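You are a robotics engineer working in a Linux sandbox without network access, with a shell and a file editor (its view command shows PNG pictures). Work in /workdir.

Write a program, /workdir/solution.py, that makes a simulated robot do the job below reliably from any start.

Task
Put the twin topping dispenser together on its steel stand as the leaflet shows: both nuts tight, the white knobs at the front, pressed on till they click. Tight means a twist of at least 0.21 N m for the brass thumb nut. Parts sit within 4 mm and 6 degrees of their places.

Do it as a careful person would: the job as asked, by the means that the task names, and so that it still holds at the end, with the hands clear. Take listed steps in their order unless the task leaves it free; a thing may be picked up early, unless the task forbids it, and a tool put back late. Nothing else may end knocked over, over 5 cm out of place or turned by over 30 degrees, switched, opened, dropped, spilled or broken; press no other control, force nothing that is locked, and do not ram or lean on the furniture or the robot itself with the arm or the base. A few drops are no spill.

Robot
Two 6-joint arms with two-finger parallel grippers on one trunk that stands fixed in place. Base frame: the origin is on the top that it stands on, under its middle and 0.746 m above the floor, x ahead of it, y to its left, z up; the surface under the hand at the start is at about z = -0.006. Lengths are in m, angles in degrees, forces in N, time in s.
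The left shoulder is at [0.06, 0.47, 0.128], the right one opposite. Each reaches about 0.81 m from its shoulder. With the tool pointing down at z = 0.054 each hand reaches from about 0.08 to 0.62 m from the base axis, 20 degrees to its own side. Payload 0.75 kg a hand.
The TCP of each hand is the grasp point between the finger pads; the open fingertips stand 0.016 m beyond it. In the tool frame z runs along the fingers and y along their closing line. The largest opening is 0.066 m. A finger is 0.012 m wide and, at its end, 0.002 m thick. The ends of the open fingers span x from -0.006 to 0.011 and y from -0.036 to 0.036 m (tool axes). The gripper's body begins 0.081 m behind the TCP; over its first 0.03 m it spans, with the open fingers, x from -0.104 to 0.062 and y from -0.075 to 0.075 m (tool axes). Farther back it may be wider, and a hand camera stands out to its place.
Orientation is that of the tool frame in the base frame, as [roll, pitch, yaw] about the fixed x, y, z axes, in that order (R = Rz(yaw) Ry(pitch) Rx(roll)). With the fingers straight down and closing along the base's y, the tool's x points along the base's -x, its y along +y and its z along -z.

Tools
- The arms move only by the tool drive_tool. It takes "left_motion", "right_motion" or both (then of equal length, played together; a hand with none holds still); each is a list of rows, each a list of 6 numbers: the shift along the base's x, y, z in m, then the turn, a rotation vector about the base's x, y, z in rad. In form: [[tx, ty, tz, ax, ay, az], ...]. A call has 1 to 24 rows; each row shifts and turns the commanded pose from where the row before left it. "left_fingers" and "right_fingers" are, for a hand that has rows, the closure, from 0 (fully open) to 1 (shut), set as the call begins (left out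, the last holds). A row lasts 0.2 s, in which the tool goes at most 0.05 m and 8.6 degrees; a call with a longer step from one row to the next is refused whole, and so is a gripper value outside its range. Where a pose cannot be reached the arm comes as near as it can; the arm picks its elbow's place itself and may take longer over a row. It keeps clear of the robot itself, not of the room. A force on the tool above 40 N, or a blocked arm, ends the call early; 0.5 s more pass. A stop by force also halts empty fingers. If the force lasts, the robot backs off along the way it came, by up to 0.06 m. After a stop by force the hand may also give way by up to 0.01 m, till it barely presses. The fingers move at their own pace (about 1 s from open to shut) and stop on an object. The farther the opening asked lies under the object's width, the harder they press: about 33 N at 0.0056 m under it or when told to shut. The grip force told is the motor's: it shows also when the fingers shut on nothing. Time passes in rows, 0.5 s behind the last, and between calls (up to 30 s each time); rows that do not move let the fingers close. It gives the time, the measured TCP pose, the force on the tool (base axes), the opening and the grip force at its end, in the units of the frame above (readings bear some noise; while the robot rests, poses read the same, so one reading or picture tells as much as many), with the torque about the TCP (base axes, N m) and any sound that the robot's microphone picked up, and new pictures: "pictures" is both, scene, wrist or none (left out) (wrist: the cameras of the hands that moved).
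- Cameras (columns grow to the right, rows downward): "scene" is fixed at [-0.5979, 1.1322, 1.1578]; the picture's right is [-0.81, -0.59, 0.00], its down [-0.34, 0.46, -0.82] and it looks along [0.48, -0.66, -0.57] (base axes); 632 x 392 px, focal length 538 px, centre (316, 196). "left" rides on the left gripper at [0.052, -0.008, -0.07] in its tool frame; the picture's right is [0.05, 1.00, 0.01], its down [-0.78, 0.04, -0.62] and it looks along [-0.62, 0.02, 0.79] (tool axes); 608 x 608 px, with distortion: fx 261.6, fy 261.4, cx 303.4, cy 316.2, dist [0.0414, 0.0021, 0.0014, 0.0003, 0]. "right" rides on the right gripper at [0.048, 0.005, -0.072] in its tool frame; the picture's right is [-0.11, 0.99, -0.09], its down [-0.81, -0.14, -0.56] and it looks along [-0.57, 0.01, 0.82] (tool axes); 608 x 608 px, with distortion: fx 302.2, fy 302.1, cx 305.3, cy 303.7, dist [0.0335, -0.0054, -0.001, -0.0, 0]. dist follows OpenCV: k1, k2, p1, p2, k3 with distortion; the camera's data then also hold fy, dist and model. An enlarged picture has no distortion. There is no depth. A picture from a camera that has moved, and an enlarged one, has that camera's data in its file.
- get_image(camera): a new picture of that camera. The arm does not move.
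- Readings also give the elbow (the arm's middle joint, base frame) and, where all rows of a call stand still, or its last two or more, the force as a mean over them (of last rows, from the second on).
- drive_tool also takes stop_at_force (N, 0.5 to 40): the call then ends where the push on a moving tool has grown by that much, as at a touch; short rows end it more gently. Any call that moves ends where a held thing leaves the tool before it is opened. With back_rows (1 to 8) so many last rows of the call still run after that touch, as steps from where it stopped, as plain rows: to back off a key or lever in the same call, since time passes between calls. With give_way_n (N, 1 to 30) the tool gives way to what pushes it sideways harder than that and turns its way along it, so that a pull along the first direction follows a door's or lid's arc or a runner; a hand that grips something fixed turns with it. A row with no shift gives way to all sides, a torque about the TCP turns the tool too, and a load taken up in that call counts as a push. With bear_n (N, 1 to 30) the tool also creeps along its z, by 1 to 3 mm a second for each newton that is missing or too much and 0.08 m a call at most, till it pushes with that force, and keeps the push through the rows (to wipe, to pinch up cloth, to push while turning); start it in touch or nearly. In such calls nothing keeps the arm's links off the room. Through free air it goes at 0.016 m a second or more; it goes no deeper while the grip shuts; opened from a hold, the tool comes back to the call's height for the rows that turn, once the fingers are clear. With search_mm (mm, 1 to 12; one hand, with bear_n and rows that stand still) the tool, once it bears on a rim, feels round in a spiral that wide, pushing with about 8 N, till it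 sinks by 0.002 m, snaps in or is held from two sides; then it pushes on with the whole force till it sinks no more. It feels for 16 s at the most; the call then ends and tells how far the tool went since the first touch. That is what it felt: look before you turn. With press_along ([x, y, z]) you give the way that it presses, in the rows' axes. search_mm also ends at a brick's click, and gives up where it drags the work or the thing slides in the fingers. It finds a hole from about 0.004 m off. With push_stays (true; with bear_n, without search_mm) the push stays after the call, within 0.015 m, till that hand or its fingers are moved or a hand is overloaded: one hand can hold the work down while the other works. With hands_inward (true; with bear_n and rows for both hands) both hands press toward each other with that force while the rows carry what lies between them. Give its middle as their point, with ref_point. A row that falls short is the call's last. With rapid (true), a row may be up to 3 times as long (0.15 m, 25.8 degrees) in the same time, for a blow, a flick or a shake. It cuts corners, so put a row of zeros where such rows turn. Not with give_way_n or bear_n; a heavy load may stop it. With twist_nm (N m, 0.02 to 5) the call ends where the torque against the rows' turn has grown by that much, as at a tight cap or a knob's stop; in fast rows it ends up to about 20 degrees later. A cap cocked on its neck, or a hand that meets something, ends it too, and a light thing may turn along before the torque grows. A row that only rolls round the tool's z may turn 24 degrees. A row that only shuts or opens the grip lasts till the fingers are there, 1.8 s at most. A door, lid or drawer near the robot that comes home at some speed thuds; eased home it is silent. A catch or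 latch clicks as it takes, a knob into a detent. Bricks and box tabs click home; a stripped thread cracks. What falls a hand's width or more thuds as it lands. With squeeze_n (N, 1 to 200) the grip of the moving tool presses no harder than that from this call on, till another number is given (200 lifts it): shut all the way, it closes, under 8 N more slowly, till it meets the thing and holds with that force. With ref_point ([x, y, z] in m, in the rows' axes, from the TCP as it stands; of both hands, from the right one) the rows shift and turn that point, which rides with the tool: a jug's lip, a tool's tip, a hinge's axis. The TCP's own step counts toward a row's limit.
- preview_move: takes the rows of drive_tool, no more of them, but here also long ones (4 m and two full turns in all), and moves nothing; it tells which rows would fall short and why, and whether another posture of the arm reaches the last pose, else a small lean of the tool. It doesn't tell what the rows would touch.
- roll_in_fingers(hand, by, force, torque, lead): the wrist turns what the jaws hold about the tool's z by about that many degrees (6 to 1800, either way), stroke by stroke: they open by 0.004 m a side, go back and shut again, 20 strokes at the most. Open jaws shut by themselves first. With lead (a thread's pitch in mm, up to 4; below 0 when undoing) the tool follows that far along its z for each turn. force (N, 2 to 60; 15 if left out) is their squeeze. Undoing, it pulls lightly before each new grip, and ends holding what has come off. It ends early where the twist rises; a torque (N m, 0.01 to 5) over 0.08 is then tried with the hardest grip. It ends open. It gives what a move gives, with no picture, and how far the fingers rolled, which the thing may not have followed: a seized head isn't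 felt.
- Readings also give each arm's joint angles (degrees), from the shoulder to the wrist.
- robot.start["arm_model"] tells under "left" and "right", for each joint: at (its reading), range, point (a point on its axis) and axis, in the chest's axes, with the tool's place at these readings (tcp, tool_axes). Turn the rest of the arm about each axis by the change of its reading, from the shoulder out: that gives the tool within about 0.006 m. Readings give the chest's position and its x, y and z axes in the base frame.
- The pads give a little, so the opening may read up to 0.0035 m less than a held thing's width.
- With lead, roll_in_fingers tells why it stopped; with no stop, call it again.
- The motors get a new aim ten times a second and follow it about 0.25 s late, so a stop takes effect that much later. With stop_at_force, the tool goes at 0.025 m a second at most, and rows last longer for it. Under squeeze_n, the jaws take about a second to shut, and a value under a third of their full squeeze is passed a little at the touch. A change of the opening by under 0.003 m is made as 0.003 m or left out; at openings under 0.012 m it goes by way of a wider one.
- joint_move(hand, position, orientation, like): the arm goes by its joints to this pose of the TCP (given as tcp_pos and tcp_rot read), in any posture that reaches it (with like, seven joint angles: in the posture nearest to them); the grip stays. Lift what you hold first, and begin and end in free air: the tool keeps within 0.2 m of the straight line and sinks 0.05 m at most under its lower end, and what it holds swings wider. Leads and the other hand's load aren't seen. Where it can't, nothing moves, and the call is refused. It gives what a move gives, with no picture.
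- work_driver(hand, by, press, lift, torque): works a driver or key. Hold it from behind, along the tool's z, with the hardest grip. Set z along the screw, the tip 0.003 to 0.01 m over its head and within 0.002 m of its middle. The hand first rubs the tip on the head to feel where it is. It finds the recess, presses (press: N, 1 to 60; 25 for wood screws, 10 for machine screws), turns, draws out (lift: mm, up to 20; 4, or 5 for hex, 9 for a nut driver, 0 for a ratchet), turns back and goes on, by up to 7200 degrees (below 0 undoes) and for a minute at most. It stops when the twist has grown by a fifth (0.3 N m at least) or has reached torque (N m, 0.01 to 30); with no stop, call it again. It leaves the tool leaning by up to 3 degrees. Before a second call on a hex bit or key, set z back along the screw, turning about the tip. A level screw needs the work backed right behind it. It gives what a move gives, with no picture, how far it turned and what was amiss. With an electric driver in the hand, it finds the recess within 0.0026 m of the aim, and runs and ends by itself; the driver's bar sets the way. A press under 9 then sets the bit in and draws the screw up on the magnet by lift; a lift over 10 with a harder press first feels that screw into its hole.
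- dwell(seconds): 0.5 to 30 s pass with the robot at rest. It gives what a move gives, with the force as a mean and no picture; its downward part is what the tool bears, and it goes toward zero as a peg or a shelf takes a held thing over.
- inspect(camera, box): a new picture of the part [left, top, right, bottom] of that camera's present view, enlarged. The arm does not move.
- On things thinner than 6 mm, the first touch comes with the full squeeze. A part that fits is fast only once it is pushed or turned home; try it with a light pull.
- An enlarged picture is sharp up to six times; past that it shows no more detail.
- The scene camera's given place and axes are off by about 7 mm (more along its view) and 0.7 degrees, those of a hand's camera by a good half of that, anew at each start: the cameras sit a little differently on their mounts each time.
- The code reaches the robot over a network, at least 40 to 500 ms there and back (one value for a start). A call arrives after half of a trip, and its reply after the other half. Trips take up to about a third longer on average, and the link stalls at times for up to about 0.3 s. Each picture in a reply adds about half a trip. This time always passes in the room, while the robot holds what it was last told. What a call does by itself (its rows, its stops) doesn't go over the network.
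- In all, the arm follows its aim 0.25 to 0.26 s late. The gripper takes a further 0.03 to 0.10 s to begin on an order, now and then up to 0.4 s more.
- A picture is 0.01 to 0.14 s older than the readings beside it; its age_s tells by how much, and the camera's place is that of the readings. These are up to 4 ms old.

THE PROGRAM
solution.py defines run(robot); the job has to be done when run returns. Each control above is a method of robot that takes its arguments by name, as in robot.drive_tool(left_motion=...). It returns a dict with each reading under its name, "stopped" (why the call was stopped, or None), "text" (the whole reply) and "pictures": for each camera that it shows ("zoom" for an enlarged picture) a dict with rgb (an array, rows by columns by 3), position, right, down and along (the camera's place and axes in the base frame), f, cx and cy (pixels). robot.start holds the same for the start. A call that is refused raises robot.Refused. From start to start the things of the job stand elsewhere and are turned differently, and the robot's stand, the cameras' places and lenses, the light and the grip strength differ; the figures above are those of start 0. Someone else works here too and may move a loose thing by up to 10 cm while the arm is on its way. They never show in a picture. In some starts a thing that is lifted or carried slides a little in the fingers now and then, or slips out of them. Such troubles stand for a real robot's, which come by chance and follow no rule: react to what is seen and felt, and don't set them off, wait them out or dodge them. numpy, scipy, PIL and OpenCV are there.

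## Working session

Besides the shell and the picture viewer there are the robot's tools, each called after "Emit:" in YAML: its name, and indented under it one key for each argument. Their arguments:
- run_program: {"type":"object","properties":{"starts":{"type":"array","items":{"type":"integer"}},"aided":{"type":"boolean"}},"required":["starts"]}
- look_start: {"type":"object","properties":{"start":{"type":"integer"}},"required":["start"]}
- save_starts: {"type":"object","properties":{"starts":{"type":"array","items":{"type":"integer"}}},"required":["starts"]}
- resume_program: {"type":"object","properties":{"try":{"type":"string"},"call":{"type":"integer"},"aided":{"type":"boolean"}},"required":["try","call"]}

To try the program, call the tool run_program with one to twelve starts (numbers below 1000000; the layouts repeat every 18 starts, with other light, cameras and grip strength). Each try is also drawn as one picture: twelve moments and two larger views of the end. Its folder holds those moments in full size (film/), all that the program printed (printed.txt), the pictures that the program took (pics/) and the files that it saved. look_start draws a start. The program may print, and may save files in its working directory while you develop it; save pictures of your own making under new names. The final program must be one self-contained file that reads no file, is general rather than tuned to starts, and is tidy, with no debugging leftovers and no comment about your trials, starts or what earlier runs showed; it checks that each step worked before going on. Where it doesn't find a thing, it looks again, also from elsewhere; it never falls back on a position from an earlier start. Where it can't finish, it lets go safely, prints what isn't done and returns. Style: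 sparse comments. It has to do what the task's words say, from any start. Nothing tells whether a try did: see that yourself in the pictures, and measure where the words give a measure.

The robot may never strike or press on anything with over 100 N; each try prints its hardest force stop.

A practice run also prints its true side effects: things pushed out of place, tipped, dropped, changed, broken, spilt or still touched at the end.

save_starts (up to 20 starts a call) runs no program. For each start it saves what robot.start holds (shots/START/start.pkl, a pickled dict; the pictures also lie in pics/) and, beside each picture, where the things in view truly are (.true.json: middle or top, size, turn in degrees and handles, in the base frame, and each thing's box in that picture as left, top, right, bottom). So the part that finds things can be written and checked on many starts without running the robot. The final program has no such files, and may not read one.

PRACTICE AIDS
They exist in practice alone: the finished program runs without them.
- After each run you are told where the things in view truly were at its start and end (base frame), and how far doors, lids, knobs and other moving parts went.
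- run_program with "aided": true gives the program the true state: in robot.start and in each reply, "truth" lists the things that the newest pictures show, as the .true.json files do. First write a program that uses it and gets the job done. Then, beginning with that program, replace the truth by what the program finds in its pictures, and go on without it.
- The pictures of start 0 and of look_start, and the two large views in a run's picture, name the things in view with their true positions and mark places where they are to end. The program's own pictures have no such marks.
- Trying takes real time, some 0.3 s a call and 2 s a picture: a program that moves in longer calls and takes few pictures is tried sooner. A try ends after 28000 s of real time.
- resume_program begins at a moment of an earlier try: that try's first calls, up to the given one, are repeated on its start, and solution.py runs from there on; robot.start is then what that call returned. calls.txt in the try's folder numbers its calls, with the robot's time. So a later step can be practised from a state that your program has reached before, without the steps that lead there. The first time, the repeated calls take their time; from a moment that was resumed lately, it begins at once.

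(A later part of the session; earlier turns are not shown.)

```bash
cd /workdir && sed -n 255,624p src/70_job.py
```

```text
    def lower_in(self, body, side, arm, pose):
        """Lines a part up over its seat and lets it down; a nut only as far as the thread."""
        kind, support = body.kind, self.support(body.kind, side)
        short = THREAD * self.scale * (kind == "nut")
        entry = SEATS[kind][2] * MM * self.scale - short
        seat = inv(support.placed) @ shift(z=short) @ pose
        self.travel(arm, arm.readings(shift(z=short + entry + 0.022) @ pose @ inv(body.pose)))
        self.move(arm, shift(z=short + entry + 0.012) @ pose @ inv(body.pose))
        ends = {"dish": (-0.07, 0.07), "bridge": (-0.11, 0.11)}.get(kind, (0,))
        spots = apply(support.placed @ seat, [(0, y, 0) for y in ends]) + UP * entry
        stations = viewpoints(self, self.other(arm), [body, support], spots, 0.065)
        corners = np.array(rectangle(*np.minimum(body.shape.high[:2], [0.025, 0.125]), 0))
        radius, reached = norm(corners[0, :2]), entry - 1.5 * MM
        for attempt in range(20):
            self.measure(arm, support, spots, 0.05 if kind == "nut" else 0.07, stations[-1:] if attempt % 4 else stations)
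            heights = (apply(body.placed, corners) - apply(support.placed @ seat, corners))[:, 2]
            log("at", between(support.placed @ seat, body.placed), heights.min() / MM, heights.max() / MM)
            home = heights.mean() < (1.8 if short else 1.2) * MM and heights.max() < 2.6 * MM
            if home or reached < heights.max() < min(0.58 * entry, 6 * MM):
                return
            goal = support.placed @ seat @ inv(body.pose)
            if heights.max() < reached:
                reached, height = heights.max() - MM, max(heights.mean() - 10 * MM, -1.5 * MM)
                self.move(arm, shift(z=height) @ goal, 0.06, touching=True)
                self.wiggle(arm, body.placed[:3, 3], 0.8 * MM)
                continue
            reached = entry - 1.5 * MM
            if attempt:
                self.move(arm, shift(z=entry + 10 * MM - heights.min()) @ arm.tool, 0.15, touching=True)
            for z in (6.5, 3.5):
                self.move(arm, shift(z=entry + z * MM) @ goal, 0.1)
            self.trim(arm, shift(z=entry + 3 * MM) @ goal, body.pose[:3, 3], radius)
            self.dip(arm, shift(z=entry - 5 * MM) @ goal, body.pose[:3, 3], radius)
            if not short:
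                self.wiggle(arm, body.placed[:3, 3], 1.6 * MM)
        raise Failed(f"a {kind} does not go into its seat")

    def stroke(self, arm, centre, firm, starting):
        """Turns the nut in the fingers on, bit by bit, till it resists or the hand strays.

        Tells whether it resisted, and where its centre was felt to be.
        """
        twist, step = (TIGHT, 3 * DEG) if firm else (RUNNING_TWIST, 7.5 * DEG)
        aims, height, width, stopped = arm.bearing_down(1) if starting else arm.at_ease, arm.tool[2, 3], arm.width, None
        while True:
            point, beside = arm.tool[:3, 3], apply(inv(arm.tool), centre)[0]
            centre = apply(arm.tool, (beside, 0, 0))
            if stopped or arm.twist > twist:
                return not stopped or "torque" in stopped, centre
            if arm.q[5] > STROKE - 20 * DEG or abs(beside) > 3 * MM or abs(point[2] - height) > 5 * MM or arm.width < width - 2 * MM:
                return False, centre
            angle = min(7 * step, STROKE - arm.q[5])
            swing = apply(arm.tool @ shift(beside) @ turn(z=angle), (-beside, 0, 0)) - point
            aims = np.where(STICKY, aims, arm.at_ease + arm.steering(point) @ swing + angle * np.eye(6)[5])
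            stopped = self.play({arm: arm.rows_to(aims, 7)}, twist_nm=twist)

    def run_down(self, arm, centre, raised, width):
        """Runs a nut down its stud, stroke by stroke, till it has twice withstood the full twist."""
        lowest, resisted, withstood = centre[2] + FINGERTIP + 5.5 * MM, False, 0
        for _ in range(30):
            self.set_fingers(arm, width + 0.022)
            self.anchor(arm)
            clear = arm.q + arm.correction(shift(z=max(lowest + 6 * MM - arm.tool[2, 3], 0)) @ arm.tool, (0, 0, 0), 0.02)[0]
            self.drive({arm: [clear] * 3 + [np.r_[clear[:5], -60 * DEG if resisted else -STROKE]]}, 1, touching=True)
            log("rolled", arm.tool[:3, 3])
            goal = shift(*centre[:2], lowest + 0.8 * max(raised, 0)) @ turn(z=heading(arm.tool @ DOWN)) @ DOWN
            self.dip(arm, shift(z=MM) @ goal, (0, 0, 0.01), 0.02)
            self.reach(arm, goal, 2 * MM)
            firm, roll = resisted, arm.q[5]
            self.set_fingers(arm, 0, squeeze_n=FULL_SQUEEZE if firm else 14)
            if abs(arm.width - width) > 4 * MM:
                raise Failed("the fingers miss a nut")
            resisted, centre = self.stroke(arm, centre, firm, raised > 0.8 * THREAD)
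            log("stroke", firm, resisted, raised / MM, centre, arm.q[5] / DEG, arm.width)
            raised, withstood = raised - LEAD * (arm.q[5] - roll), (withstood + 1) * (firm and resisted)
            if withstood == 2:
                return
        raise Failed("a nut turns on and on")

    def screw_on(self, nut, side, arm):
        """Tightens the nut that has been set on a stud, beginning anew after a mishap if it is still there."""
        width, raised = arm.width, THREAD
        arm.let_go()
        for _ in range(4):
            nut.pose = self.seat("nut", side)
            with contextlib.suppress(Failed):
                return self.run_down(arm, nut.pose[:3, 3], raised, width)
            self.back_off(arm, arm.grip, 0.02)
            views = [self.view(a) for a in self.arms]
            self.locate_stand(views)
            seat = self.seat("nut", side)
            if refit(nut, [seat @ shift(z=z * MM) for z in (9, 6, 3, 0)], views, self.bodies, 1) < UNSEEN:
                raise Lost(nut, "fell off its stud")
            raised = np.clip((nut.pose - seat)[2, 3], 0, THREAD)
            log("anew", raised / MM)
        self.faults.append("a nut does not get tight")

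    def slide_on(self, knob, side, arm, pose):
        """Lines a knob up with its shaft and works it on, with a light hand, up to its catch."""
        wheel, entry = self.support("knob", side), SEATS["knob"][2] * MM * self.scale
        seat = inv(wheel.placed) @ pose
        self.travel(arm, arm.readings(pose @ shift(-entry - 0.022) @ inv(knob.pose)))
        self.move(arm, pose @ shift(-entry - 0.01) @ inv(knob.pose))
        spots = [apply(wheel.placed, (wheel.shape.low[0], 0, 0))]
        stations = viewpoints(self, self.other(arm), [knob, wheel], spots, 0.04)
        for _ in range(3):
            self.measure(arm, wheel, spots, 0.06, stations)
            home = wheel.placed @ seat
            self.settle(arm, home @ shift(-entry - 4 * MM) @ inv(knob.pose), 1.5 * MM)
            for gap in (entry + MM, entry - 4 * MM):
                point = knob.placed[:3, 3]
                self.drive({arm: [arm.q + arm.steering(point) @ (apply(home, (-gap, 0, 0)) - point)]}, 0.06, touching=True)
            for push in (1.5, 1.5, 2, 2, 3, 3):
                self.work_along(arm, knob.placed[:3, 3], home, push)
                log("slide", push, apply(inv(home), knob.placed[:3, 3]))
                if apply(inv(home), knob.placed[:3, 3])[0] > -1.5 * MM:
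                    self.work_along(arm, knob.placed[:3, 3], home, 2)
                    break
            self.measure(arm, wheel, spots, 0.06, stations[-1:])
            log("on", apply(inv(wheel.holder.placed), knob.placed[:3, 3]) / self.scale)
            if apply(inv(wheel.holder.placed), knob.placed[:3, 3])[0] > (SEATS["knob"][1][0] - 2.5) * MM * self.scale:
                return
            self.move(arm, home @ shift(-entry - 0.01) @ inv(knob.pose), 0.1, touching=True)
        raise Failed("a knob does not go onto its shaft")

    def hold_down(self, helper, side, pushed):
        """Takes hold of a hopper, if one can be reached clear of the other arm. Tells the grip."""
        for hopper in (self.built["hopper", side], self.built["hopper", -side]):
            if grip := steadying_grip(self, helper, hopper, pushed):
                self.travel(helper, helper.readings(hopper.placed @ grip.backed(0.03)), opening=OPENING)
                return grip if self.close_on(hopper, helper, grip) else None

    def press_home(self, knob, side, arm, helped):
        """Presses a knob ever harder, rocking it so that it cannot bind, till it clicks or the stand gives way."""
        helper, clicks, inward, point = self.other(arm), self.clicks, -self.way_out("knob"), knob.placed[:3, 3]
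        loads = {arm: arm.give(point) @ (inward - 0.25 * UP)}
        grip = helped and self.hold_down(helper, side, arm.q + 24 * loads[arm])
        if grip:
            loads[helper] = helper.give(helper.tool[:3, 3]) @ -UP
        pivot = shift(*point) @ turn(z=heading(self.stand.pose))
        rocking = [arm.readings(pivot @ turn(y=w.real) @ turn(z=w.imag) @ inv(pivot) @ arm.tool) - arm.q for w in spiral(3.5 * DEG, 2)]
        at_ease, steady = {a: a.at_ease for a in loads}, STEADY_LEAD / abs(loads[arm][0])
        for push in (9, 11, 13, 14.5, 16, 17.5, 19, 21, 23, 25, 27):
            aims = {a: at_ease[a] + min(push, steady) * loads[a] for a in loads}
            rows = {a: a.rows_to(aims[a], 5) for a in loads}
            shove = np.clip(push - steady, 0, 10) * loads[arm] * [1, 0, 0, 0, 0, 0]
            rows[arm] += arm.rows_through(aims[arm] + (rocking + [shove] * 3))
            self.play(rows)
            advance = (knob.placed[:3, 3] - point) @ inward
            log("push", push, steady, apply(inv(self.built["chute", side].placed), knob.placed[:3, 3]) / self.scale)
            if self.clicks > clicks or advance > 0.012:
                break
        at_ease[arm] += arm.steering(point) @ inward * max(advance - 5 * MM, 0)
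        self.play({a: a.rows_to(at_ease[a], 8) for a in loads})
        if grip:
            self.back_off(helper, grip, 12 * MM)

    def click_on(self, knob, side, arm, pose):
        """Presses a knob onto its shaft: with one hand first, then with the other holding the dispenser down."""
        seat, clicks = inv(self.stand.pose) @ pose, self.clicks
        for helped in (False, True, True):
            self.slide_on(knob, side, arm, self.stand.pose @ seat)
            if self.clicks == clicks:
                self.press_home(knob, side, arm, helped)
            if self.clicks > clicks:
                return
            self.move(arm, shift(*0.035 * self.way_out("knob")) @ arm.tool, 0.1, touching=True)
            self.locate_stand([self.view(a) for a in self.arms])
        raise Failed("a knob does not click")

    def locate_stand(self, views):
        """Finds the stand again, as it may have been pushed."""
        stand = self.stand
        trials = [Body("stand", stand.shape, stand.pose @ turn(z=angle * DEG)) for angle in range(-9, 10)]
        others = [b for b in self.bodies if b is not stand]
        found = best_fitting(trials, views, others, 0.03)
        log("stand", between(stand.pose, found.pose), found.agreement, agreement(stand, views, others))
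        if found.agreement > max(SURE, agreement(stand, views, others) + 0.1):
            stand.pose = found.pose
        show("stand", views, [stand])
        self.level_built()

    def level_built(self):
        """What is built lies flat, and within the play of its seats, once no hand bears on it."""
        for (kind, side), body in self.built.items():
            if body.holder and kind != "knob":
                seat, play = inv(body.holder.placed) @ self.seat(kind, side), np.array([1 + (kind == "wheel"), 1, 1]) * MM
                roll = np.arctan2(body.pose[2, 1], body.pose[2, 2]) * (kind == "wheel")
                body.pose = (seat @ shift(*np.clip((body.pose - seat)[:3, 3], -play, play))
                             @ turn(z=np.clip(heading(body.pose), -DEG, DEG)) @ turn(x=roll))

    def sits_right(self, kind, side, views):
        body, released = self.built[kind, side], self.built[kind, side].pose
        self.level_built()
        seat = inv(body.holder.placed) @ self.seat(kind, side)
        rolls = range(0, 60, 12) if kind == "wheel" else [0]
        refit(body, [seat @ turn(x=roll * DEG) for roll in rolls] + [released], views, self.bodies, 0.6)
        fit({**self.built_spreads(), body: ADRIFT}, views, self.bodies, 1.5 * MM, 0.25 * MM, steady=False)
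        miss, body.agreement = between(seat, body.pose), agreement(body, views, self.bodies, 0.8 * MM)
        askew = np.arccos(body.pose[0, 0]) if kind == "wheel" else norm(miss[3:])
        log("seated", miss, body.agreement)
        show("seated", views, [body, body.holder])
        if kind in FASTENED:
            return body.agreement > UNSEEN and norm(miss[:3]) < 5 * MM
        return body.agreement > UNSEEN and norm(miss[:3]) < 3.5 * MM and miss[2] < 2 * MM and askew < 4.5 * DEG

    def check(self, kind, side, arm):
        """Looks whether a part sits in its seat. If not, it counts as loose again, unless it is fastened."""
        body, watcher = self.built[kind, side], self.other(arm)
        spots, radius = [self.seat(kind, side)[:3, 3]], max(0.07, body.shape.radius)
        views = self.watch(watcher, [watcher.q], spots, radius) + [self.view(arm)]
        right = self.sits_right(kind, side, views)
        if not right:
            self.locate_stand([self.view(a) for a in self.arms])
            views += self.watch(watcher, viewpoints(self, watcher, body.stack()[:2], spots, radius, 3), spots, radius)
            right = self.sits_right(kind, side, views)
        if kind in FASTENED:
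            self.faults += [] if right else [f"a {kind} is fast, but not seen in its place"]
            body.pose = inv(body.holder.placed) @ self.seat(kind, side)
        elif not right:
            self.built.pop((kind, side)).hand_to(None)
            raise Lost(body, "is not in its seat") if body.agreement < UNSEEN else Failed(f"a {kind} does not sit right")
        self.level_built()

    def open_sides(self, kind):
        return [side for side in ((0,) if COUNTS[kind] == 1 else (1, -1)) if (kind, side) not in self.built]

    def imagined(self, body, side):
        """The job as it will stand with this part in its seat."""
        ahead, seated = copy.copy(self), Body(body.kind, body.shape, self.seat(body.kind, side))
        ahead.built = {**self.built, (body.kind, side): seated}
        ahead.bodies = [seated if b is body else b for b in self.bodies]
        return ahead

    def choose(self, kind):
        """The part of a kind to be moved next, the side that it is for, and the transfers that take it there."""
        options = []
        for body, side in itertools.product(self.loose(kind), self.open_sides(kind)):
            chain, cost = self.plan(body, side)
            ahead = self.imagined(body, side)
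            twin = sum(ahead.plan(*pair)[1] for pair in zip(ahead.loose(kind), ahead.open_sides(kind)) if chain)
            farther_first = -apart(chain[-1].pose, shift(*chain[-1].arm.shoulder))[0] if chain else 0
            options.append((cost + min(twin, 1000) + 3 * farther_first, body, side, chain))
        return min(options, key=lambda option: option[0])[1:]

    def stranded(self):
        """The first loose part that no hand could bring to its seat when its turn comes."""
        ahead = self
        for kind in SEATS:
            while ahead.open_sides(kind):
                if not ahead.loose(kind):
                    return None
                body, side, chain = ahead.choose(kind)
                if not chain:
                    return body
                ahead = ahead.imagined(body, side)

    def way_to_the_open(self, body, crowded):
        places = [pose for pose in interim_poses(self, body) if pose[0, 3] < 0.42 and apart(pose, crowded.pose)[0] > 0.15]
        return transfers(self, body, places, shift(z=0.04))[0] if places else []

    def make_room(self, body):
        """Moves a part that is hard to get at into the open, or else one that is in its way. Tells whether it could."""
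        others = sorted((b for kind in SEATS for b in self.loose(kind)), key=lambda b: apart(b.pose, body.pose)[0] - b.shape.high[2])
        for mover in [body] + [b for b in others if b is not body][:3]:
            for arm, grip, pose in [] if mover in self.moved_aside else self.way_to_the_open(mover, body):
                log("== room", body.kind, mover.kind, arm.side, pose[:3, 3])
                self.pick(mover, arm, grip)
                self.put_down(arm, pose)
                self.moved_aside.add(mover)
                return True
        return False

    def install(self, kind):
        """Puts a part of this kind in its seat, or else one transfer nearer to it."""
        if not self.loose(kind):
            raise Failed(f"a {kind} is nowhere to be seen")
        body, side, chain = self.choose(kind)
        if not chain:
            raise Lost(body, "is out of both hands' reach")
        (arm, grip, pose), *later = chain
        log("==", kind, side, arm.side, len(later), "lean", np.arccos(-grip.pose[2, 2]) / DEG, grip.width, (arm.readings(pose @ grip.pose) / DEG).round().tolist())
        if kind == "knob" and not self.faces_as_thought(body):
            return
        self.pick(body, arm, grip)
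        self.setbacks.append(pose @ grip.pose)
        if later:
            self.put_down(arm, pose)
        else:
            self.put_in(body, side, arm, pose)
        self.setbacks.pop()

    def put_in(self, body, side, arm, pose):
        kind = body.kind
        if kind == "knob":
            self.click_on(body, side, arm, pose)
        else:
            self.lower_in(body, side, arm, pose)
        if kind == "nut":
            self.screw_on(body, side, arm)
        else:
            arm.let_go()
        self.back_off(arm, arm.grip)
        body.pose = min((body.pose @ T for T in same_poses(kind) if kind != "wheel"),
                        key=lambda T: apart(T, self.seat(kind, side))[1], default=body.pose)
        body.hand_to(self.support(kind, side))
        self.built[kind, side] = body
        if kind in FASTENED:
            self.locate_stand([self.view(a) for a in self.arms])
        self.check(kind, side, arm)
        if kind == "knob":
            self.check("hopper", side, arm)

    def prepare(self, due):
        """Sees to it that every part is known and within reach. One that isn't found is looked for again when it is due."""
        for kind in SEATS:
            while len(self.loose(kind)) < len(self.open_sides(kind)) and (kind == due or not self.missed[kind]):
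                checkpoint()
                if not self.search(kind):
                    self.missed[kind] += 1
                    break
        for _ in range(4):
            if not (body := self.stranded()) or not self.make_room(body):
                break

    def assemble(self):
        tries, trouble = collections.Counter(), None
        while kinds := [kind for kind in SEATS if self.open_sides(kind)]:
            checkpoint()
            due = kinds[0]
            if tries[due] > 4 + 4 * COUNTS[due] or self.missed[due] > 2:
                raise Failed(trouble or f"too many tries with a {due}")
            try:
                if trouble:
                    self.free_hands()
                    self.locate_stand(self.look_around(self.stand.pose[:3, 3]))
                if trouble or not tries:
                    self.prepare(due)
                self.install(due)
                trouble = None
            except Exception as mishap:
                log("FAILED", mishap if isinstance(mishap, Failed) else traceback.format_exc()[-500:])
                trouble = mishap
                if isinstance(mishap, Lost):
                    self.bodies.remove(mishap.body)
                    self.last_seen[mishap.body.kind] = mishap.body.pose[:2, 3]
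            tries[due] += 1

    def withdraw(self):
        """Lays aside what the hands still hold and parks them, as far as that can be done."""
        for arm in self.arms * 2:
                self.free_hands()
                self.park(arm)

    def report(self):
        undone = [f"the {SIDE_NAMES[side]}{kind} is not in place" for kind in SEATS for side in self.open_sides(kind)]
        return "Not done: " + "; ".join(self.faults + undone) if self.faults or undone else "The dispenser is put together."


def run(robot):
    job = Job(robot)
    try:
        job.survey()
        job.assemble()
    except Exception as trouble:
        job.faults.append(str(trouble))
    job.withdraw()
    print(job.report())
```

```bash
cd /workdir && cat src/60_motion.py
```

```text
# ---------------------------------------------------------------- moving the arms

OPENING = 0.066
FINGERTIP = 0.016
PARKED = (0.32, 0.44, 0.27, 10)
TRAVEL_FLOOR = 0.125
# ways out of a pose: up, back toward the shoulder, and round it
DETOURS = [(0.04, 0, 0), (0.09, 0, 0), (0.16, 0, 0), (0.24, 0.03, 0), (0.03, 0.08, 0), (0.1, 0.15, 0)]
ROWS_PER_CALL = 24
STILL = [0.0] * 6
ROW_LIMIT = np.array([0.045, 7.5 * DEG])
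FRICTION_LAG = np.array([0.11, 0.5, 0.3, 0.03, 0.06, 0.03]) * DEG
STICKY = np.array([False, True, True, False, False, False])
STIFFNESS = np.array([65, 400, 340, 117, 110, 16])
GRAVITY_LAG = np.array([0, -0.58, -0.24, 0, -0.33, 0]) * DEG


class Arm(Chain):
    """One arm's present state."""

    def __init__(self, side, start):
        super().__init__(side, start)
        self.held, self.grip, self.held_width, self.taken_from = None, None, 0.0, None
        self.rising = np.zeros(6, bool)
        self.read(start)
        self.reset_aim()

    def read(self, reply):
        self.q = self.inverse(read_pose(reply, self.side))
        self.joints = np.delete(reply[self.side + "_joint angles"], 2) * DEG * self.signs
        self.width = reply[self.side + "_gripper_width"]
        self.twist = abs(reply[self.side + "_ft_torque"] @ self.forward(self.q)[:3, 2])

    def kept_out(self, q, width):
        zone = KEEP_OUT, shift(*self.shoulder[:2])
        return any(gap_between(piece, zone, MM) < 0 for piece in hand_bodies(self.forward(q), width))

    @property
    def tool(self):
        return self.actual(self.q)

    placed = tool

    def pose_in(self, view):
        return view.tools[self]

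    def take(self, body, grip):
        self.held, self.grip, self.held_width, self.taken_from = body, grip, self.width, body.placed
        body.hand_to(self)

    def let_go(self):
        body, self.held = self.held, None
        body.hand_to(None)
        return body

    def posture(self, x, y, z, inward, pitch=0, roll=0):
        """Joint angles for a hand pose on this arm's own side, with angles in degrees."""
        lean = turn(y=-pitch * DEG) @ turn(x=-self.out * roll * DEG)
        return self.inverse(shift(x, self.out * y, z) @ turn(z=-self.out * inward * DEG) @ lean @ DOWN)

    def line(self, goal, start=None):
        """Joint angles along a straight way of the tool."""
        start = self.tool if start is None else start
        count = int(max(np.array(apart(start, goal)) / [0.025, 6 * DEG])) + 1
        return [self.readings(stepped(start, between(start, goal) * (k + 1) / count)) for k in range(count)]

    def paced(self, path, pace):
        """The path cut into steps of one row each, eased at both ends."""
        steps = []
        for a, b in zip([self.q] + list(path), path):
            speeds = [self.jacobian(q, self.forward(q)[:3, 3]) @ (b - a) for q in np.linspace(a, b, 5)]
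            count = int((norm(np.reshape(speeds, (5, 2, 3))) / ROW_LIMIT).max() / pace) + 1
            steps += list(np.linspace(a, b, count + 1)[1:])
        if len(steps) > 2:
            steps = [(self.q * 2 + steps[0]) / 3] + steps[:-1] + [(steps[-2] + 3 * steps[-1]) / 4, steps[-1]]
        return steps + steps[-1:]

    def rows(self, steps):
        """Rows that take the joints through these readings, aiming past each by what the joint lags behind."""
        rows, q, aims = [], self.q, self.inverse(self.aim)
        for step in steps:
            moving = np.abs(step - q) > 1e-6
            self.rising = np.where(moving, step > q, self.rising)
            aims = np.where(moving, step + self.lag, aims)
            row = between(self.aim, self.forward(aims))
            row /= max(1, (norm(row.reshape(2, 3)) / ROW_LIMIT).max() / 1.1)
            rows.append(row.round(7).tolist())
            q, self.aim = step, stepped(self.aim, row)
        return rows

    def rows_to(self, aims, count):
        whole, self.aim = between(self.aim, self.forward(aims)), self.forward(aims)
        count = max(count, int((norm(whole.reshape(2, 3)) / ROW_LIMIT).max() / 1.1) + 1)
        return [(whole / count).tolist()] * count

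    def rows_through(self, path):
        return [row for aims in path for row in self.rows_to(aims, 1)]

    def give(self, point):
        """How far the joints must be aimed ahead for each newton with which a point is to push."""
        return (self.jacobian(self.q + self.offsets, point)[:3] / STIFFNESS).T

    def steering(self, point):
        """How the joints that run freely, the waist and the wrist, must turn to shift a point."""
        effect = self.jacobian(self.q + self.offsets, point)[:3] * [1, 0, 0, 1, 1, 0]
        return effect.T @ np.linalg.inv(effect @ effect.T + 0.02 ** 2 * np.eye(3))

    def correction(self, goal, point, radius):
        """Turns of the shoulder and the wrist that bring a point of the tool frame, and the heading, to the goal's.

        Also tells how far each of them shifts that point, or one at this radius from it.
        """
        here = apply(self.tool, point)
        effect = self.jacobian(self.q + self.offsets, here)[[0, 1, 2, 5]] * np.outer([1, 1, 1, radius], [0, 1, 0, 1, 1, 1])
        miss = np.r_[apply(goal, point) - here, between(self.tool, goal)[5] * radius]
        change = np.linalg.solve(effect.T @ effect + 2e-5 * np.eye(6), effect.T @ miss)
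        return change, change * norm(effect.T)

    @property
    def lag(self):
        return np.where(self.rising, self.lags[1], self.lags[0])

    @property
    def at_ease(self):
        """The aims with which the arm stays where it is and presses on nothing."""
        return self.q + self.lags.mean(0)

    def bearing_down(self, push):
        """The aims with which the arm presses down, past the friction in its joints."""
        load = self.give(self.tool[:3, 3]) @ -UP * push
        return self.at_ease + load + FRICTION_LAG * np.sign(load) * STICKY

    def learn(self, start, goal):
        """Corrects the lags by how far a move through free air fell short."""
        short = (goal - self.q) * (np.abs(goal - start) > 1e-6)
        if np.abs(short).max() > 0.7 * DEG:
            self.lags += self.inverse(self.aim) - self.q - self.lag
        else:
            self.lags += short * np.where([~self.rising, self.rising], 0.7, [0.4, 0.3, 0.4, 0.6, 0.6, 0.6])

    def reset_aim(self):
        self.lags = GRAVITY_LAG + np.outer([-1, 1], FRICTION_LAG)
        self.aim = self.forward(self.q + self.lag)


def spiral(radius, turns):
    """Points in a plane, as complex numbers, that wind out to a radius and back."""
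    share = np.linspace(0, 1, 6 * turns + 1)[1:]
    return radius * np.sin(np.pi * share) ** 0.7 * np.exp(2j * np.pi * turns * share)


def gap_between(first, second, enough):
    """About how far two (shape, pose) pairs are apart, if that is less than enough."""
    gap = enough
    for (shape, pose), (other, other_pose) in ((first, second), (second, first)):
        T = inv(other_pose) @ pose
        middle = apply(T, shape.middle)
        if norm(middle - np.clip(middle, other.low, other.high)) > shape.radius + enough:
            break
        points = apply(T, shape.sparse)
        outside = norm(points - np.clip(points, other.low, other.high))
        if outside.min() < gap:
            near = outside < gap
            gap = min(gap, np.maximum(other.depth(points[near]), np.where(outside[near] > 0, outside[near], -1)).min())
    return gap


def lazy_shortest(lengths, extra):
    """The shortest way from node 0 to node 1 and its length. What a leg costs extra is asked only when it matters."""
    asked = set()
    while True:
        total, before = dijkstra(lengths, indices=0, return_predecessors=True)
        if total[1] == np.inf:
            return [], np.inf
        way = [1]
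        while way[0]:
            way.insert(0, before[way[0]])
        fresh = [leg for leg in zip(way, way[1:]) if leg not in asked]
        if not fresh:
            return way, total[1]
        for leg in fresh:
            asked.add(leg)
            lengths[leg] += extra(*leg)
            if lengths[leg] == np.inf:
                break


class Rig:
    """The robot and what it knows of the things around it."""

    def __init__(self, robot):
        self.robot, self.reply = robot, robot.start
        self.arms = [Arm(side, robot.start) for side in ("left", "right")]
        self.table, self.scale, self.clicks = 0.0, 1.0, 0
        self.bodies, self.rests, self.setbacks, self.knob_rest = [], [], [], None
        self.fixtures = [(POLE, np.eye(4))] + [(FOOT, shift(*a.shoulder[:2])) for a in self.arms]

    def other(self, arm):
        return self.arms[arm is self.arms[0]]

    def call(self, tool, **arguments):
        try:
            self.reply = getattr(self.robot, tool)(**arguments)
        except self.robot.Refused as refusal:
            raise Failed(f"the robot refused a move: {refusal}") from refusal
        self.clicks += any(word in str(self.reply.get("heard")) for word in ("snap", "click"))
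        for arm in self.arms:
            arm.read(self.reply)
            if self.reply["stopped"]:
                arm.reset_aim()
        for arm in self.arms:
            if arm.held and (arm.width < 0.5 * arm.held_width - 2 * MM or "left the tool" in str(self.reply["stopped"])):
                raise Lost(arm.let_go(), "slipped out of the fingers")
        return self.reply

    def play(self, rows, opening=None, **options):
        """Plays rows for each arm named. Tells why it was stopped, if it was."""
        count = max(map(len, rows.values()))
        for first in range(0, count, ROWS_PER_CALL):
            for arm, own in rows.items():
                options[arm.side + "_motion"] = (own + [STILL] * count)[first:min(count, first + ROWS_PER_CALL)]
                if opening is not None:
                    options[arm.side + "_fingers"] = float(np.clip(1 - opening / OPENING, 0, 1))
            if self.call("drive_tool", **options)["stopped"]:
                break
        return self.reply["stopped"]

    def drive(self, paths, pace=0.8, touching=False, **options):
        starts = {arm: arm.q for arm in paths}
        stopped = self.play({arm: arm.rows(arm.paced(path, pace)) for arm, path in paths.items()}, **options)
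        if stopped and not touching:
            raise Failed(f"an arm was stopped on its way: {stopped}")
        for arm, path in paths.items():
            if f"{arm.side} hand out of reach" in self.reply["text"]:
                arm.reset_aim()
            elif not touching:
                arm.learn(starts[arm], path[-1])

    def clearance(self, arm, q, width=None, skip=(), pieces=slice(4), enough=0.03, floor=0.0):
        """The least gap between an arm, with what it holds, and everything else."""
        moving = robot_bodies(arm, q, arm.width if width is None else width)[pieces]
        if arm.held and arm.held not in skip:
            moving.append((arm.held.shape, arm.actual(q) @ arm.held.pose))
        other = self.other(arm)
        standing = [(b.shape, b.placed) for b in self.bodies if b not in skip and b.holder is not arm] + self.fixtures
        if other not in skip:
            standing += robot_bodies(other, other.q, other.width)
        lowest = min(apply(pose, shape.corners)[:, 2].min() for shape, pose in moving if shape is not LINK)
        gap = min(enough, lowest - self.table - floor)
        for pair in itertools.product(moving, standing):
            if gap > 0:
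                gap = gap_between(*pair, gap)
        return gap

    def route(self, arm, start, goal):
        """A free path of joint angles to the goal: straight if it can be, else over or around things."""
        ends = [(arm.actual(q)[:3, 3], 0.7 * self.clearance(arm, q)) for q in (start, goal)]

        def free(q):
            point = arm.actual(q)[:3, 3]
            needed = caution * min([0.025] + [max(gap, 0) + 0.12 * norm(point - end) for end, gap in ends])
            floor = (caution == 1) * min([TRAVEL_FLOOR] + [max(1.2 * norm((point - end)[:2]) - 0.02, 0) for end, _ in ends])
            return self.clearance(arm, q, enough=needed + MM, floor=floor) >= needed and not arm.kept_out(q, arm.width - 0.012)

        def barred(*leg):
            a, b = nodes[list(leg)]
            between_ends = np.linspace(a, b, int(np.abs(b - a) @ [30, 30, 25, 12, 12, 7]) + 3)[1:-1]
            return 0 if all(map(free, np.r_[between_ends[2::4], between_ends[::4], between_ends[1::2]])) else np.inf

        def beside(q, height, back, swing):
            T = shift(-back * np.cos(q[0]), -back * np.sin(q[0]), height) @ arm.forward(q)
            return np.clip(arm.inverse(T) + [swing, 0, 0, 0, 0, 0], JOINT_LOW + JOINT_MARGIN, JOINT_HIGH)

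        scattered = np.random.default_rng(0).uniform((0.01, -0.03, -0.45), (0.22, 0.2, 0.45), (40, 3))
        for caution, count in ((1, 0), (0.7, 15), (0.4, 30), (0.2, 40)):
            stops = [arm.posture(*PARKED), arm.posture(0.3, 0.25, 0.33, 40, 25)]
            stops += [beside(q, *detour) for q in (start, goal) for detour in [*DETOURS, *scattered[:count]]]
            nodes = np.array([start, goal, *filter(free, stops)])
            way = lazy_shortest(norm((nodes[:, None] - nodes) * [1, 1, 0.8, 0.3, 0.3, 0.15]) + 0.01, barred)[0]
            if way:
                return list(nodes[way[1:]])
        raise Failed(f"the {arm.side} arm has no free way")

    def swing(self, arm, q):
        """Moves by the joints. Unlike rows, this gives the robot its aim and its posture outright."""
        arm.reset_aim()
        aim = arm.forward(q + arm.lag)
        self.call("joint_move", hand=arm.side, position=aim[:3, 3].tolist(), like=np.insert(q * arm.signs / DEG, 2, 0).tolist(),
                  orientation=Rotation.from_matrix(aim[:3, :3]).as_euler("xyz", degrees=True).tolist())
        if not self.reply["stopped"]:
            arm.aim = aim

    def anchor(self, arm):
        """Makes sure that the rows to come start from the posture and the aim that they are reckoned from."""
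        if np.abs(arm.q - arm.joints).max() > 5 * DEG:
            upright = self.route(arm, arm.joints, arm.posture(*PARKED))[0]
            for q in np.linspace(arm.joints, upright, int(np.abs(upright - arm.joints).max() / (30 * DEG)) + 2)[1:]:
                self.swing(arm, q)
        with contextlib.suppress(Failed):
            self.swing(arm, arm.q)

    def travel(self, arm, goal, **options):
        for _ in range(3):
            self.anchor(arm)
            self.drive({arm: self.route(arm, arm.q, goal)}, 0.6 if arm.held else 0.8, **options)
            if apart(arm.tool, arm.actual(goal))[0] < 0.02:
                return
        raise Failed(f"the {arm.side} arm does not get where it should")

    def park(self, arm):
        if np.abs(arm.q - arm.posture(*PARKED)).max() > 5 * DEG:
            self.travel(arm, arm.posture(*PARKED))

    def view(self, arm):
        return View(self.robot.get_image(camera=arm.side)["pictures"][arm.side], arm, self.arms, self.reply)

    def close_view(self, arm, lens, point, radius):
        """An enlarged picture of the space around a point. The lens is any full view of that arm's camera."""
        lens = lens.seen_from(arm.tool @ arm.mount)
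        pixels = lens.project(point + radius * np.r_[lens.pose[:3, :2].T, -lens.pose[:3, :2].T])
        half = np.clip(np.ptp(pixels, axis=0).max() / 2, 45, 300)
        middle = np.clip(pixels.mean(0), half, lens.size - half)
        box = [int(edge) for edge in np.r_[middle - half, middle + half]]
        return View(self.robot.inspect(camera=arm.side, box=box)["pictures"]["zoom"], arm, self.arms, self.reply)

    def move(self, arm, goal, pace=0.4, **options):
        return self.drive({arm: arm.line(goal)}, pace, **options)

    def settle(self, arm, goal, tolerance, tries=3):
        """Corrects the whole arm till the hand lies within the tolerance of the goal."""
        points = [(0, 0, FINGERTIP), (0, 0, -0.06)]
        for _ in range(tries):
            if norm(apply(goal, points) - apply(arm.tool, points)).max() > tolerance:
                self.move(arm, goal, 0.2)

    def trim(self, arm, goal, point, radius, across=0.45 * MM, upward=np.inf):
        """Brings a point of the tool frame to the goal's within these tolerances.

        The joints stick and slip, so each is left alone once it is right.
        """
        for left in range(4, -1, -1):
            change, shifts = arm.correction(goal, point, radius)
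            off = np.abs(shifts) > np.where(np.arange(6) == 1, upward, across)
            if not off.any() or not left:
                log("trim", 4 - left, shifts[3:], between(goal, arm.tool))
                return
            self.drive({arm: [arm.q + 0.85 * change * off]}, 0.1)

    def reach(self, arm, goal, upward=1.5 * MM):
        self.settle(arm, goal, 3.5 * MM, 2)
        self.trim(arm, goal, (0, 0, 0.01), 0.02, 0.8 * MM, upward)
        if apart(arm.tool, goal)[0] > 6 * MM:
            raise Failed(f"the {arm.side} hand does not get where it should")

    def dip(self, arm, goal, point, radius):
        """Lowers a point of the tool frame to the goal's, gently and without the elbow, which sticks."""
        self.drive({arm: [arm.q + arm.correction(goal, point, radius)[0]]}, 0.06, touching=True)

    def wiggle(self, arm, point, radius):
        """Leads a point round in a level spiral, out and back, by the wrist alone."""
        effect = arm.jacobian(arm.q + arm.offsets, point)[[0, 1, 5], 3:]
        shifts = np.outer(spiral(radius, 3), [1, 1j, 0]).real
        steps = shifts @ effect @ np.linalg.inv(effect.T @ effect + 1e-3 * np.eye(3))
        self.drive({arm: list(arm.q + np.c_[0 * steps, steps])}, touching=True)

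    def work_along(self, arm, point, frame, push):
        """Pushes a point lightly along the x axis of a frame while leading it round that axis."""
        steering, axes = arm.steering(point), frame[:3, :3]
        aims = np.where(steering.any(1), arm.at_ease, arm.inverse(arm.aim))
        aims += arm.give(point) @ axes[:, 0] * push
        shifts = np.outer(spiral(3 * MM, 2), [0, 1, 1j]).real - apply(inv(frame), point) * [0, 1, 1]
        self.play({arm: arm.rows_through(aims + shifts @ (steering @ axes).T)})

    def set_fingers(self, arm, opening, **options):
        rows = 2 + int(abs(opening - arm.width) / 0.012)
        self.drive({arm: [arm.q] * rows}, opening=opening, **options)
```

```bash
cd /workdir && cat src/65_plan.py; cat build.py; cat dev/go.sh
```

```text
# ---------------------------------------------------------------- choosing grips and viewpoints

# where the pads meet a part, the angle of the closing line to its y, its width there, how far
# from the fingertips it lies, and how much less that grip is liked
HOLDS = {"dish": [((0, y, 15), 90, 56, 8, abs(y) / 15) for y in (0, -28, 28, -55, 55)]
         + [((x, y, 14), 90, 3, 8, 4 + abs(y) / 15) for x in (-26.5, 26.5) for y in (0, -45, 45)]
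         + [((0, y, 14), 0, 3, 8, 8) for y in (-83.5, 83.5)],
         "bridge": [((0, 0, 4), 90, 56, 9, 0), ((0, 0, 4), 90, 56, 2.5, 12)],
         "nut": [((0, 0, 10), across, 30, 7, 0) for across in range(0, 180, 20)],
         "chute": [((0, 0, 38), 90, 46, 10, 0), ((0, 0, 40), 0, 56, 12, 0.5)] + [((0, y, 47), 0, 3, 8, 9) for y in (-26.5, 26.5)],
         "wheel": [((-1, 0, 19), 0, 24.3, 9, 0), ((0, 0, 15), 90, 36, 7.5, 14)],
         "hopper": [((x, 0, 106), 0, 56, 12, abs(x) / 80) for x in (0, -24, 24)]
         + [((x, 0, 116), 90, 3, 10, 7) for x in (-46.5, 46.5)]
         + [((x, y, 117), 0, 3, 10, 9 + abs(x) / 10) for x in (0, -20, 20) for y in (-26.5, 26.5)],
         "knob": [((-1, 0, 0), 0, 34.4, 8, 0), ((0, 0, 0), 90, 26, 9, 2)],
         "lid": [((0, 0, 21.5), 0, 12, 6.5, 0), ((0, 0, 21.5), 90, 37, 6.5, 0.3)]}
FALLEN_HOLDS = {"nut": [((0, 0, 5), across, 30, 6.5, 0) for across in range(0, 180, 45)],
                "chute": [((0, 0, 10), 90, 30, 8, 3), ((0, 0, 10), 0, 36, 8, 3)],
                "hopper": [((0, y, 13), 90, 53, 8, 3) for y in (-18, 18)]}
HALF_TURN = [np.eye(4), turn(z=np.pi)]


class Grip:
    """A pose of the tool in a part's frame."""

    def __init__(self, shape, pose, width, cost):
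        self.pose, self.width, self.cost = pose, width, cost
        points = apply(inv(pose), shape.points)
        self.depth = FINGERTIP - points[np.abs(points[:, 0]) < 0.025, 2].min()

    def lowest(self, poses):
        """How low the hand reaches when the part has these poses."""
        corners = np.concatenate([apply(T, shape.corners) for shape, T in hand_bodies(self.pose, self.width)])
        return (poses[:, 2, :3] @ corners.T).min(1) + poses[:, 2, 3]

    def opening(self, play):
        return min(self.width + play, OPENING)

    def backed(self, gap):
        """The pose drawn back till the fingertips are this far from the part."""
        return self.pose @ shift(z=-self.depth - gap)


@functools.lru_cache(maxsize=None)
def grips_of(kind, scale, fallen=False):
    shape, grips = shape_of(kind, scale), []
    holds, leans = HOLDS[kind] + FALLEN_HOLDS.get(kind, []) * fallen, range(-180, 180, 15) if fallen else range(-70, 71, 10)
    for (point, across, width, depth, cost), flip, lean in itertools.product(holds, (0, 180), leans):
        pose = (shift(*np.multiply(point, MM * scale)) @ turn(z=(across + flip) * DEG) @ turn(y=-lean * DEG) @ DOWN
                @ shift(0 if kind == "nut" else -2 * MM, 0, depth * scale * MM - FINGERTIP))
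        hand = hand_bodies(pose, (width * scale + 4) * MM)
        if all(gap_between(piece, (shape, np.eye(4)), MM) > 0.8 * MM for piece in hand):
            grips.append(Grip(shape, pose, width * MM * scale, cost + (lean / 60) ** 2))
    return grips


def same_poses(kind):
    """The turns of a part that make no difference in its seat."""
    if kind in ("wheel", "knob"):
        return [turn(x=angle * DEG) for angle in range(0, 360, 15)]
    return [turn(z=angle * DEG) for angle in range(0, 360, 20)] if kind == "nut" else HALF_TURN


def free_spots(rig, body, radius, count=12):
    """Places on the table with room for a body, spread apart."""
    grid = level_grid(rig.table + 0.008, 0.02, (0.08, 0.52), (-0.48, 0.49)).reshape(-1, 3)
    room = np.full(len(grid), 0.07)
    for shape, pose in rig.fixtures + rig.rests + [(b.shape, b.placed) for b in rig.bodies if b is not body]:
        corners = apply(pose, shape.corners)
        sides = ConvexHull(corners[:, :2]).equations
        room = np.minimum(room, (grid[:, :2] @ sides[:, :2].T + sides[:, 2]).max(1) - radius)
    chosen = []
    while len(chosen) < count and room.max() > 0.005:
        chosen.append(grid[np.argmax(room - 0.01 * norm(grid - [0.27, 0, 0]))])
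        room[norm(grid - chosen[-1]) < 0.11] = 0
    return [spot[:2] for spot in chosen]


def interim_poses(rig, body):
    """Where a body can be put down to be taken anew."""
    lies = [lying(body.shape, *way) for way in [(0, 0)] + TUMBLED.get(body.kind, []) * body.fallen]
    radius = max(norm(apply(lie, body.shape.corners)[:, :2]).max() for lie in lies)
    return [shift(*spot, rig.table) @ turn(z=angle * DEG) @ lie
            for spot in free_spots(rig, body, radius) for lie in lies for angle in range(0, 360, 30)]


def lifted(tool):
    """Tool poses drawn up from the table and a little back."""
    raised = tool.copy()
    raised[..., :3, 3] += 0.04 * unit(UP - tool[..., :3, 2])
    return raised


def levered(rig, body):
    """The pose into which a knob is levered out of its rest, if it is wedged lengthwise between the rails."""
    if body.kind == "knob" and rig.knob_rest:
        along, across, below = apply(inv(body.pose), rig.knob_rest.pose[:3, 3])
        if 0.025 < abs(along) < 0.048 and abs(across) < 0.015 and below < body.shape.low[2] - 2 * MM:
            pivot = shift(np.sign(along) * body.shape.high[0], 0, body.shape.low[2])
            return shift(z=-2 * MM) @ body.pose @ pivot @ turn(y=np.sign(along) * 30 * DEG) @ inv(pivot)


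def crowding(rig, arm, body, tools, width):
    """How tight the room is for a hand that works on a body in these poses; infinite if there is none."""
    skip, cost = (body, rig.other(arm)), 0
    for q in map(arm.readings, tools):
        fingers = rig.clearance(arm, q, width, skip, pieces=slice(2), enough=3 * MM)
        rest = rig.clearance(arm, q, width, skip, pieces=slice(2, 4), enough=20 * MM)
        if fingers < 0.8 * MM or rest < 5 * MM or arm.kept_out(q, width):
            return np.inf
        cost = max(cost, 2 - fingers / (3 * MM) - rest / (20 * MM))
    return cost


Transfer = collections.namedtuple("Transfer", "arm grip pose")


def transfers(rig, body, seats, approach):
    """The cheapest chain of transfers that brings a body to one of the seats, and its cost."""
    grips = grips_of(body.kind, rig.scale, body.fallen)
    hands = list(itertools.product(rig.arms, grips))
    poses = np.array([body.placed] * 2 + seats + interim_poses(rig, body))
    count, seated = len(poses), slice(2, 2 + len(seats))
    tools = poses[:, None, None] @ [(g.pose, g.pose, g.backed(0.03)) for g in grips]
    tools = np.moveaxis(tools, 2, 0)
    tools[1] = lifted(tools[0])
    tools[1, seated] = approach @ tools[0, seated]
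    freed = levered(rig, body)
    if freed is not None:
        tools[1, 0] = freed @ [g.pose for g in grips]
    dislike = np.transpose([np.where(g.lowest(poses) > rig.table + 0.8 * MM, 1 + g.cost / 2, np.inf) for g in grips])
    costs = np.concatenate([arm.strain(tools).max(0) + dislike for arm in rig.arms], 1)
    for failed in rig.setbacks:
        costs += np.tile(3 * np.exp(-np.sum(((tools[0] - failed) / [0.6, 0.6, 0.6, 0.025]) ** 2, (2, 3))), 2)
    if body.kind == "nut":
        costs[seated, [g.pose[2, 2] > -0.999 for _, g in hands]] = np.inf
    if body.kind == "knob":
        levers = np.array([norm(apply(inv(seats[0]), arm.shoulder)[1:]) for arm, _ in hands])
        costs[seated] += 80 * np.maximum(levers - 0.47, 0) + [4 * (1 - g.pose[0, 2]) ** 2 for _, g in hands]
        wrists = np.sin(np.concatenate([arm.readings(tools[0, seated]) for arm in rig.arms], 1))
        costs[seated] += 6 * np.maximum(0.6 - np.abs(wrists[..., 3] * wrists[..., 4]), 0)
        by_ends = np.array([abs(g.pose[0, 1]) > 0.5 for _, g in hands])
        costs[seated, by_ends] = costs[0, ~by_ends & (freed is not None)] = np.inf
    # nodes: the body's pose, the end, the other poses, then each arm with each grip
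    lengths = np.zeros((count + len(hands),) * 2)
    lengths[:count, count:] = np.where(costs < np.inf, costs, 0)
    lengths[count:, 2:count] = lengths[2:count, count:].T
    lengths[seated] = np.arange(len(lengths)) == 1

    @functools.lru_cache(maxsize=None)
    def extra(pose, hand):
        if pose == 1:
            return 0
        arm, grip = hands[hand - count]
        width = grip.opening(7 * MM if 0 < pose < seated.stop else 12 * MM)
        passed = [*poses[pose] @ [grip.pose, grip.backed(0.02)]] + ([] if pose or freed is None else [freed @ grip.pose])
        return crowding(rig, arm, body, passed, width)

    way, cost = lazy_shortest(csr_matrix(lengths), lambda *leg: extra(*sorted(leg)))
    return [Transfer(*hands[hand - count], poses[pose]) for hand, pose in zip(way[1:-1:2], way[2::2])], cost


def resting_pose(rig, arm):
    """Where an arm can lay aside what it holds: on a free spot, or else where it was taken from."""
    poses = np.reshape(interim_poses(rig, arm.held), (-1, 4, 4))
    tools = poses[:, None] @ [arm.grip.pose, arm.grip.backed(0.03)]
    costs = np.maximum(arm.strain(tools), arm.strain(lifted(tools))).max(1)
    for i in np.argsort(costs):
        if costs[i] < np.inf and crowding(rig, arm, arm.held, tools[i], arm.grip.opening(7 * MM)) < np.inf:
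            return poses[i]
    return arm.taken_from


def steadying_grip(rig, arm, body, pushed):
    """The grip on a body that leaves the other arm room, both where it is and at the joint angles it pushes toward."""
    other, options = rig.other(arm), []
    for grip in grips_of(body.kind, rig.scale):
        tools = body.placed @ [grip.pose, grip.backed(0.03)]
        cost = arm.strain(tools).max() + grip.cost / 2 + 15 * (tools[0] - body.placed)[0, 3]
        if cost < np.inf:
            own = robot_bodies(arm, arm.readings(tools[0]), OPENING)
            now, ahead = (min(gap_between(a, b, 0.04) for a in own for b in robot_bodies(other, q, other.width))
                          for q in (other.q, pushed))
            if now > 0.015:
                options.append((cost - 40 * ahead + crowding(rig, arm, body, tools, OPENING), grip))
    cost, grip = min(options, key=lambda option: option[0], default=(np.inf, None))
    return grip if cost < np.inf else None


def aimed(arm, eye, point):
    """The tool's pose that puts its camera at the eye, with the point in view clear of the fingers."""
    frames = []
    for sight, up in ((unit(point - eye), [0, 0, 1]), (unit(np.array([-0.2, 0, 1])), [-1, 0, 0])):
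        side = unit(np.cross(up, sight))
        frames.append(np.c_[side, np.cross(sight, side), sight])
    tool = shift(*eye)
    tool[:3, :3] = frames[0] @ frames[1].T
    return tool @ shift(*-arm.mount[:3, 3])


def sights(rig, arm, point, distance, rises):
    """The directions from which an arm can look at a point of the table, each with its joint angles."""
    for bearing, rise in itertools.product(range(0, 360, 30), rises):
        sight = direction(bearing * DEG, rise * DEG)
        tool = aimed(arm, point + distance * sight, point)
        if arm.strain(tool) < np.inf and rig.clearance(arm, arm.readings(tool), skip=[rig.other(arm)]) >= 0.03:
            yield sight, arm.readings(tool)


def viewpoints(rig, arm, bodies, spots, radius, count=2):
    """Joint angles from which an arm's camera sees most of these bodies around the spots, from differing sides."""
    middle, other, options = np.mean(spots, 0), rig.other(arm), []
    blockers = [(b.shape, b.placed) for b in rig.bodies] + robot_bodies(other, other.q, other.width)
    groups = []
    for body, spot in itertools.product(bodies, spots):
        points = apply(body.placed, body.shape.points)
        points = points[norm(points - spot) < radius]
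        groups += [points[::len(points) // 70 + 1]] * bool(len(points))
    for bearing, rise in itertools.product(np.arange(30, 200, 15) * DEG * arm.out, np.array([12, 25, 40, 55]) * DEG):
        sight = direction(bearing, rise)
        for distance in (0.22, 0.27, 0.33):
            tool = aimed(arm, middle + distance * sight, middle)
            if arm.strain(tool) < np.inf and tool[2, 3] > 0.16 and rig.clearance(arm, arm.readings(tool), enough=0.04) > 0.035:
                seen = [np.mean(~hidden(middle + distance * sight, points, blockers)) + 0.02 for points in groups]
                options.append((np.exp(np.mean(np.log(seen))) / np.sqrt(distance), sight, arm.readings(tool)))
                break
    chosen = []
    while options and len(chosen) < count:
        chosen.append(max(options, key=lambda o: o[0] * np.prod([norm(np.cross(o[1], c[1])) for c in chosen])))
    return [q for _, _, q in chosen[::-1]]
import glob,sys,os,re
os.chdir('/workdir')
src='\n\n'.join(open(f).read() for f in sorted(glob.glob('src/*.py')))
open('dev/core.py','w').write(src)
final=''.join(l for l in src.splitlines(True) if not re.match(r'\s*(log\(|show\(|checkpoint\(|before = body\.)',l))
open('dev/final.py','w').write(final)
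if len(sys.argv)>1:
    open('solution.py','w').write(final if sys.argv[1]=='final' else src+'\n\n'+'\n\n'.join(open(f).read() for f in sys.argv[1:]))
#!/bin/bash
# go.sh [run call]
cd /workdir; if [ -n "$1" ]; then sed -i "1s/.*/RESUME=('$1',$2)/" dev/x_full.py; else sed -i "1s/.*/RESUME=None/" dev/x_full.py; fi
python3 build.py dev/x_dev.py dev/x_full.py && python3 -m pyflakes dev/core.py 2>/dev/null | grep -v "'log'\|'show'\|'checkpoint'"; python3 -c "import ast;ast.parse(open('solution.py').read())"
```

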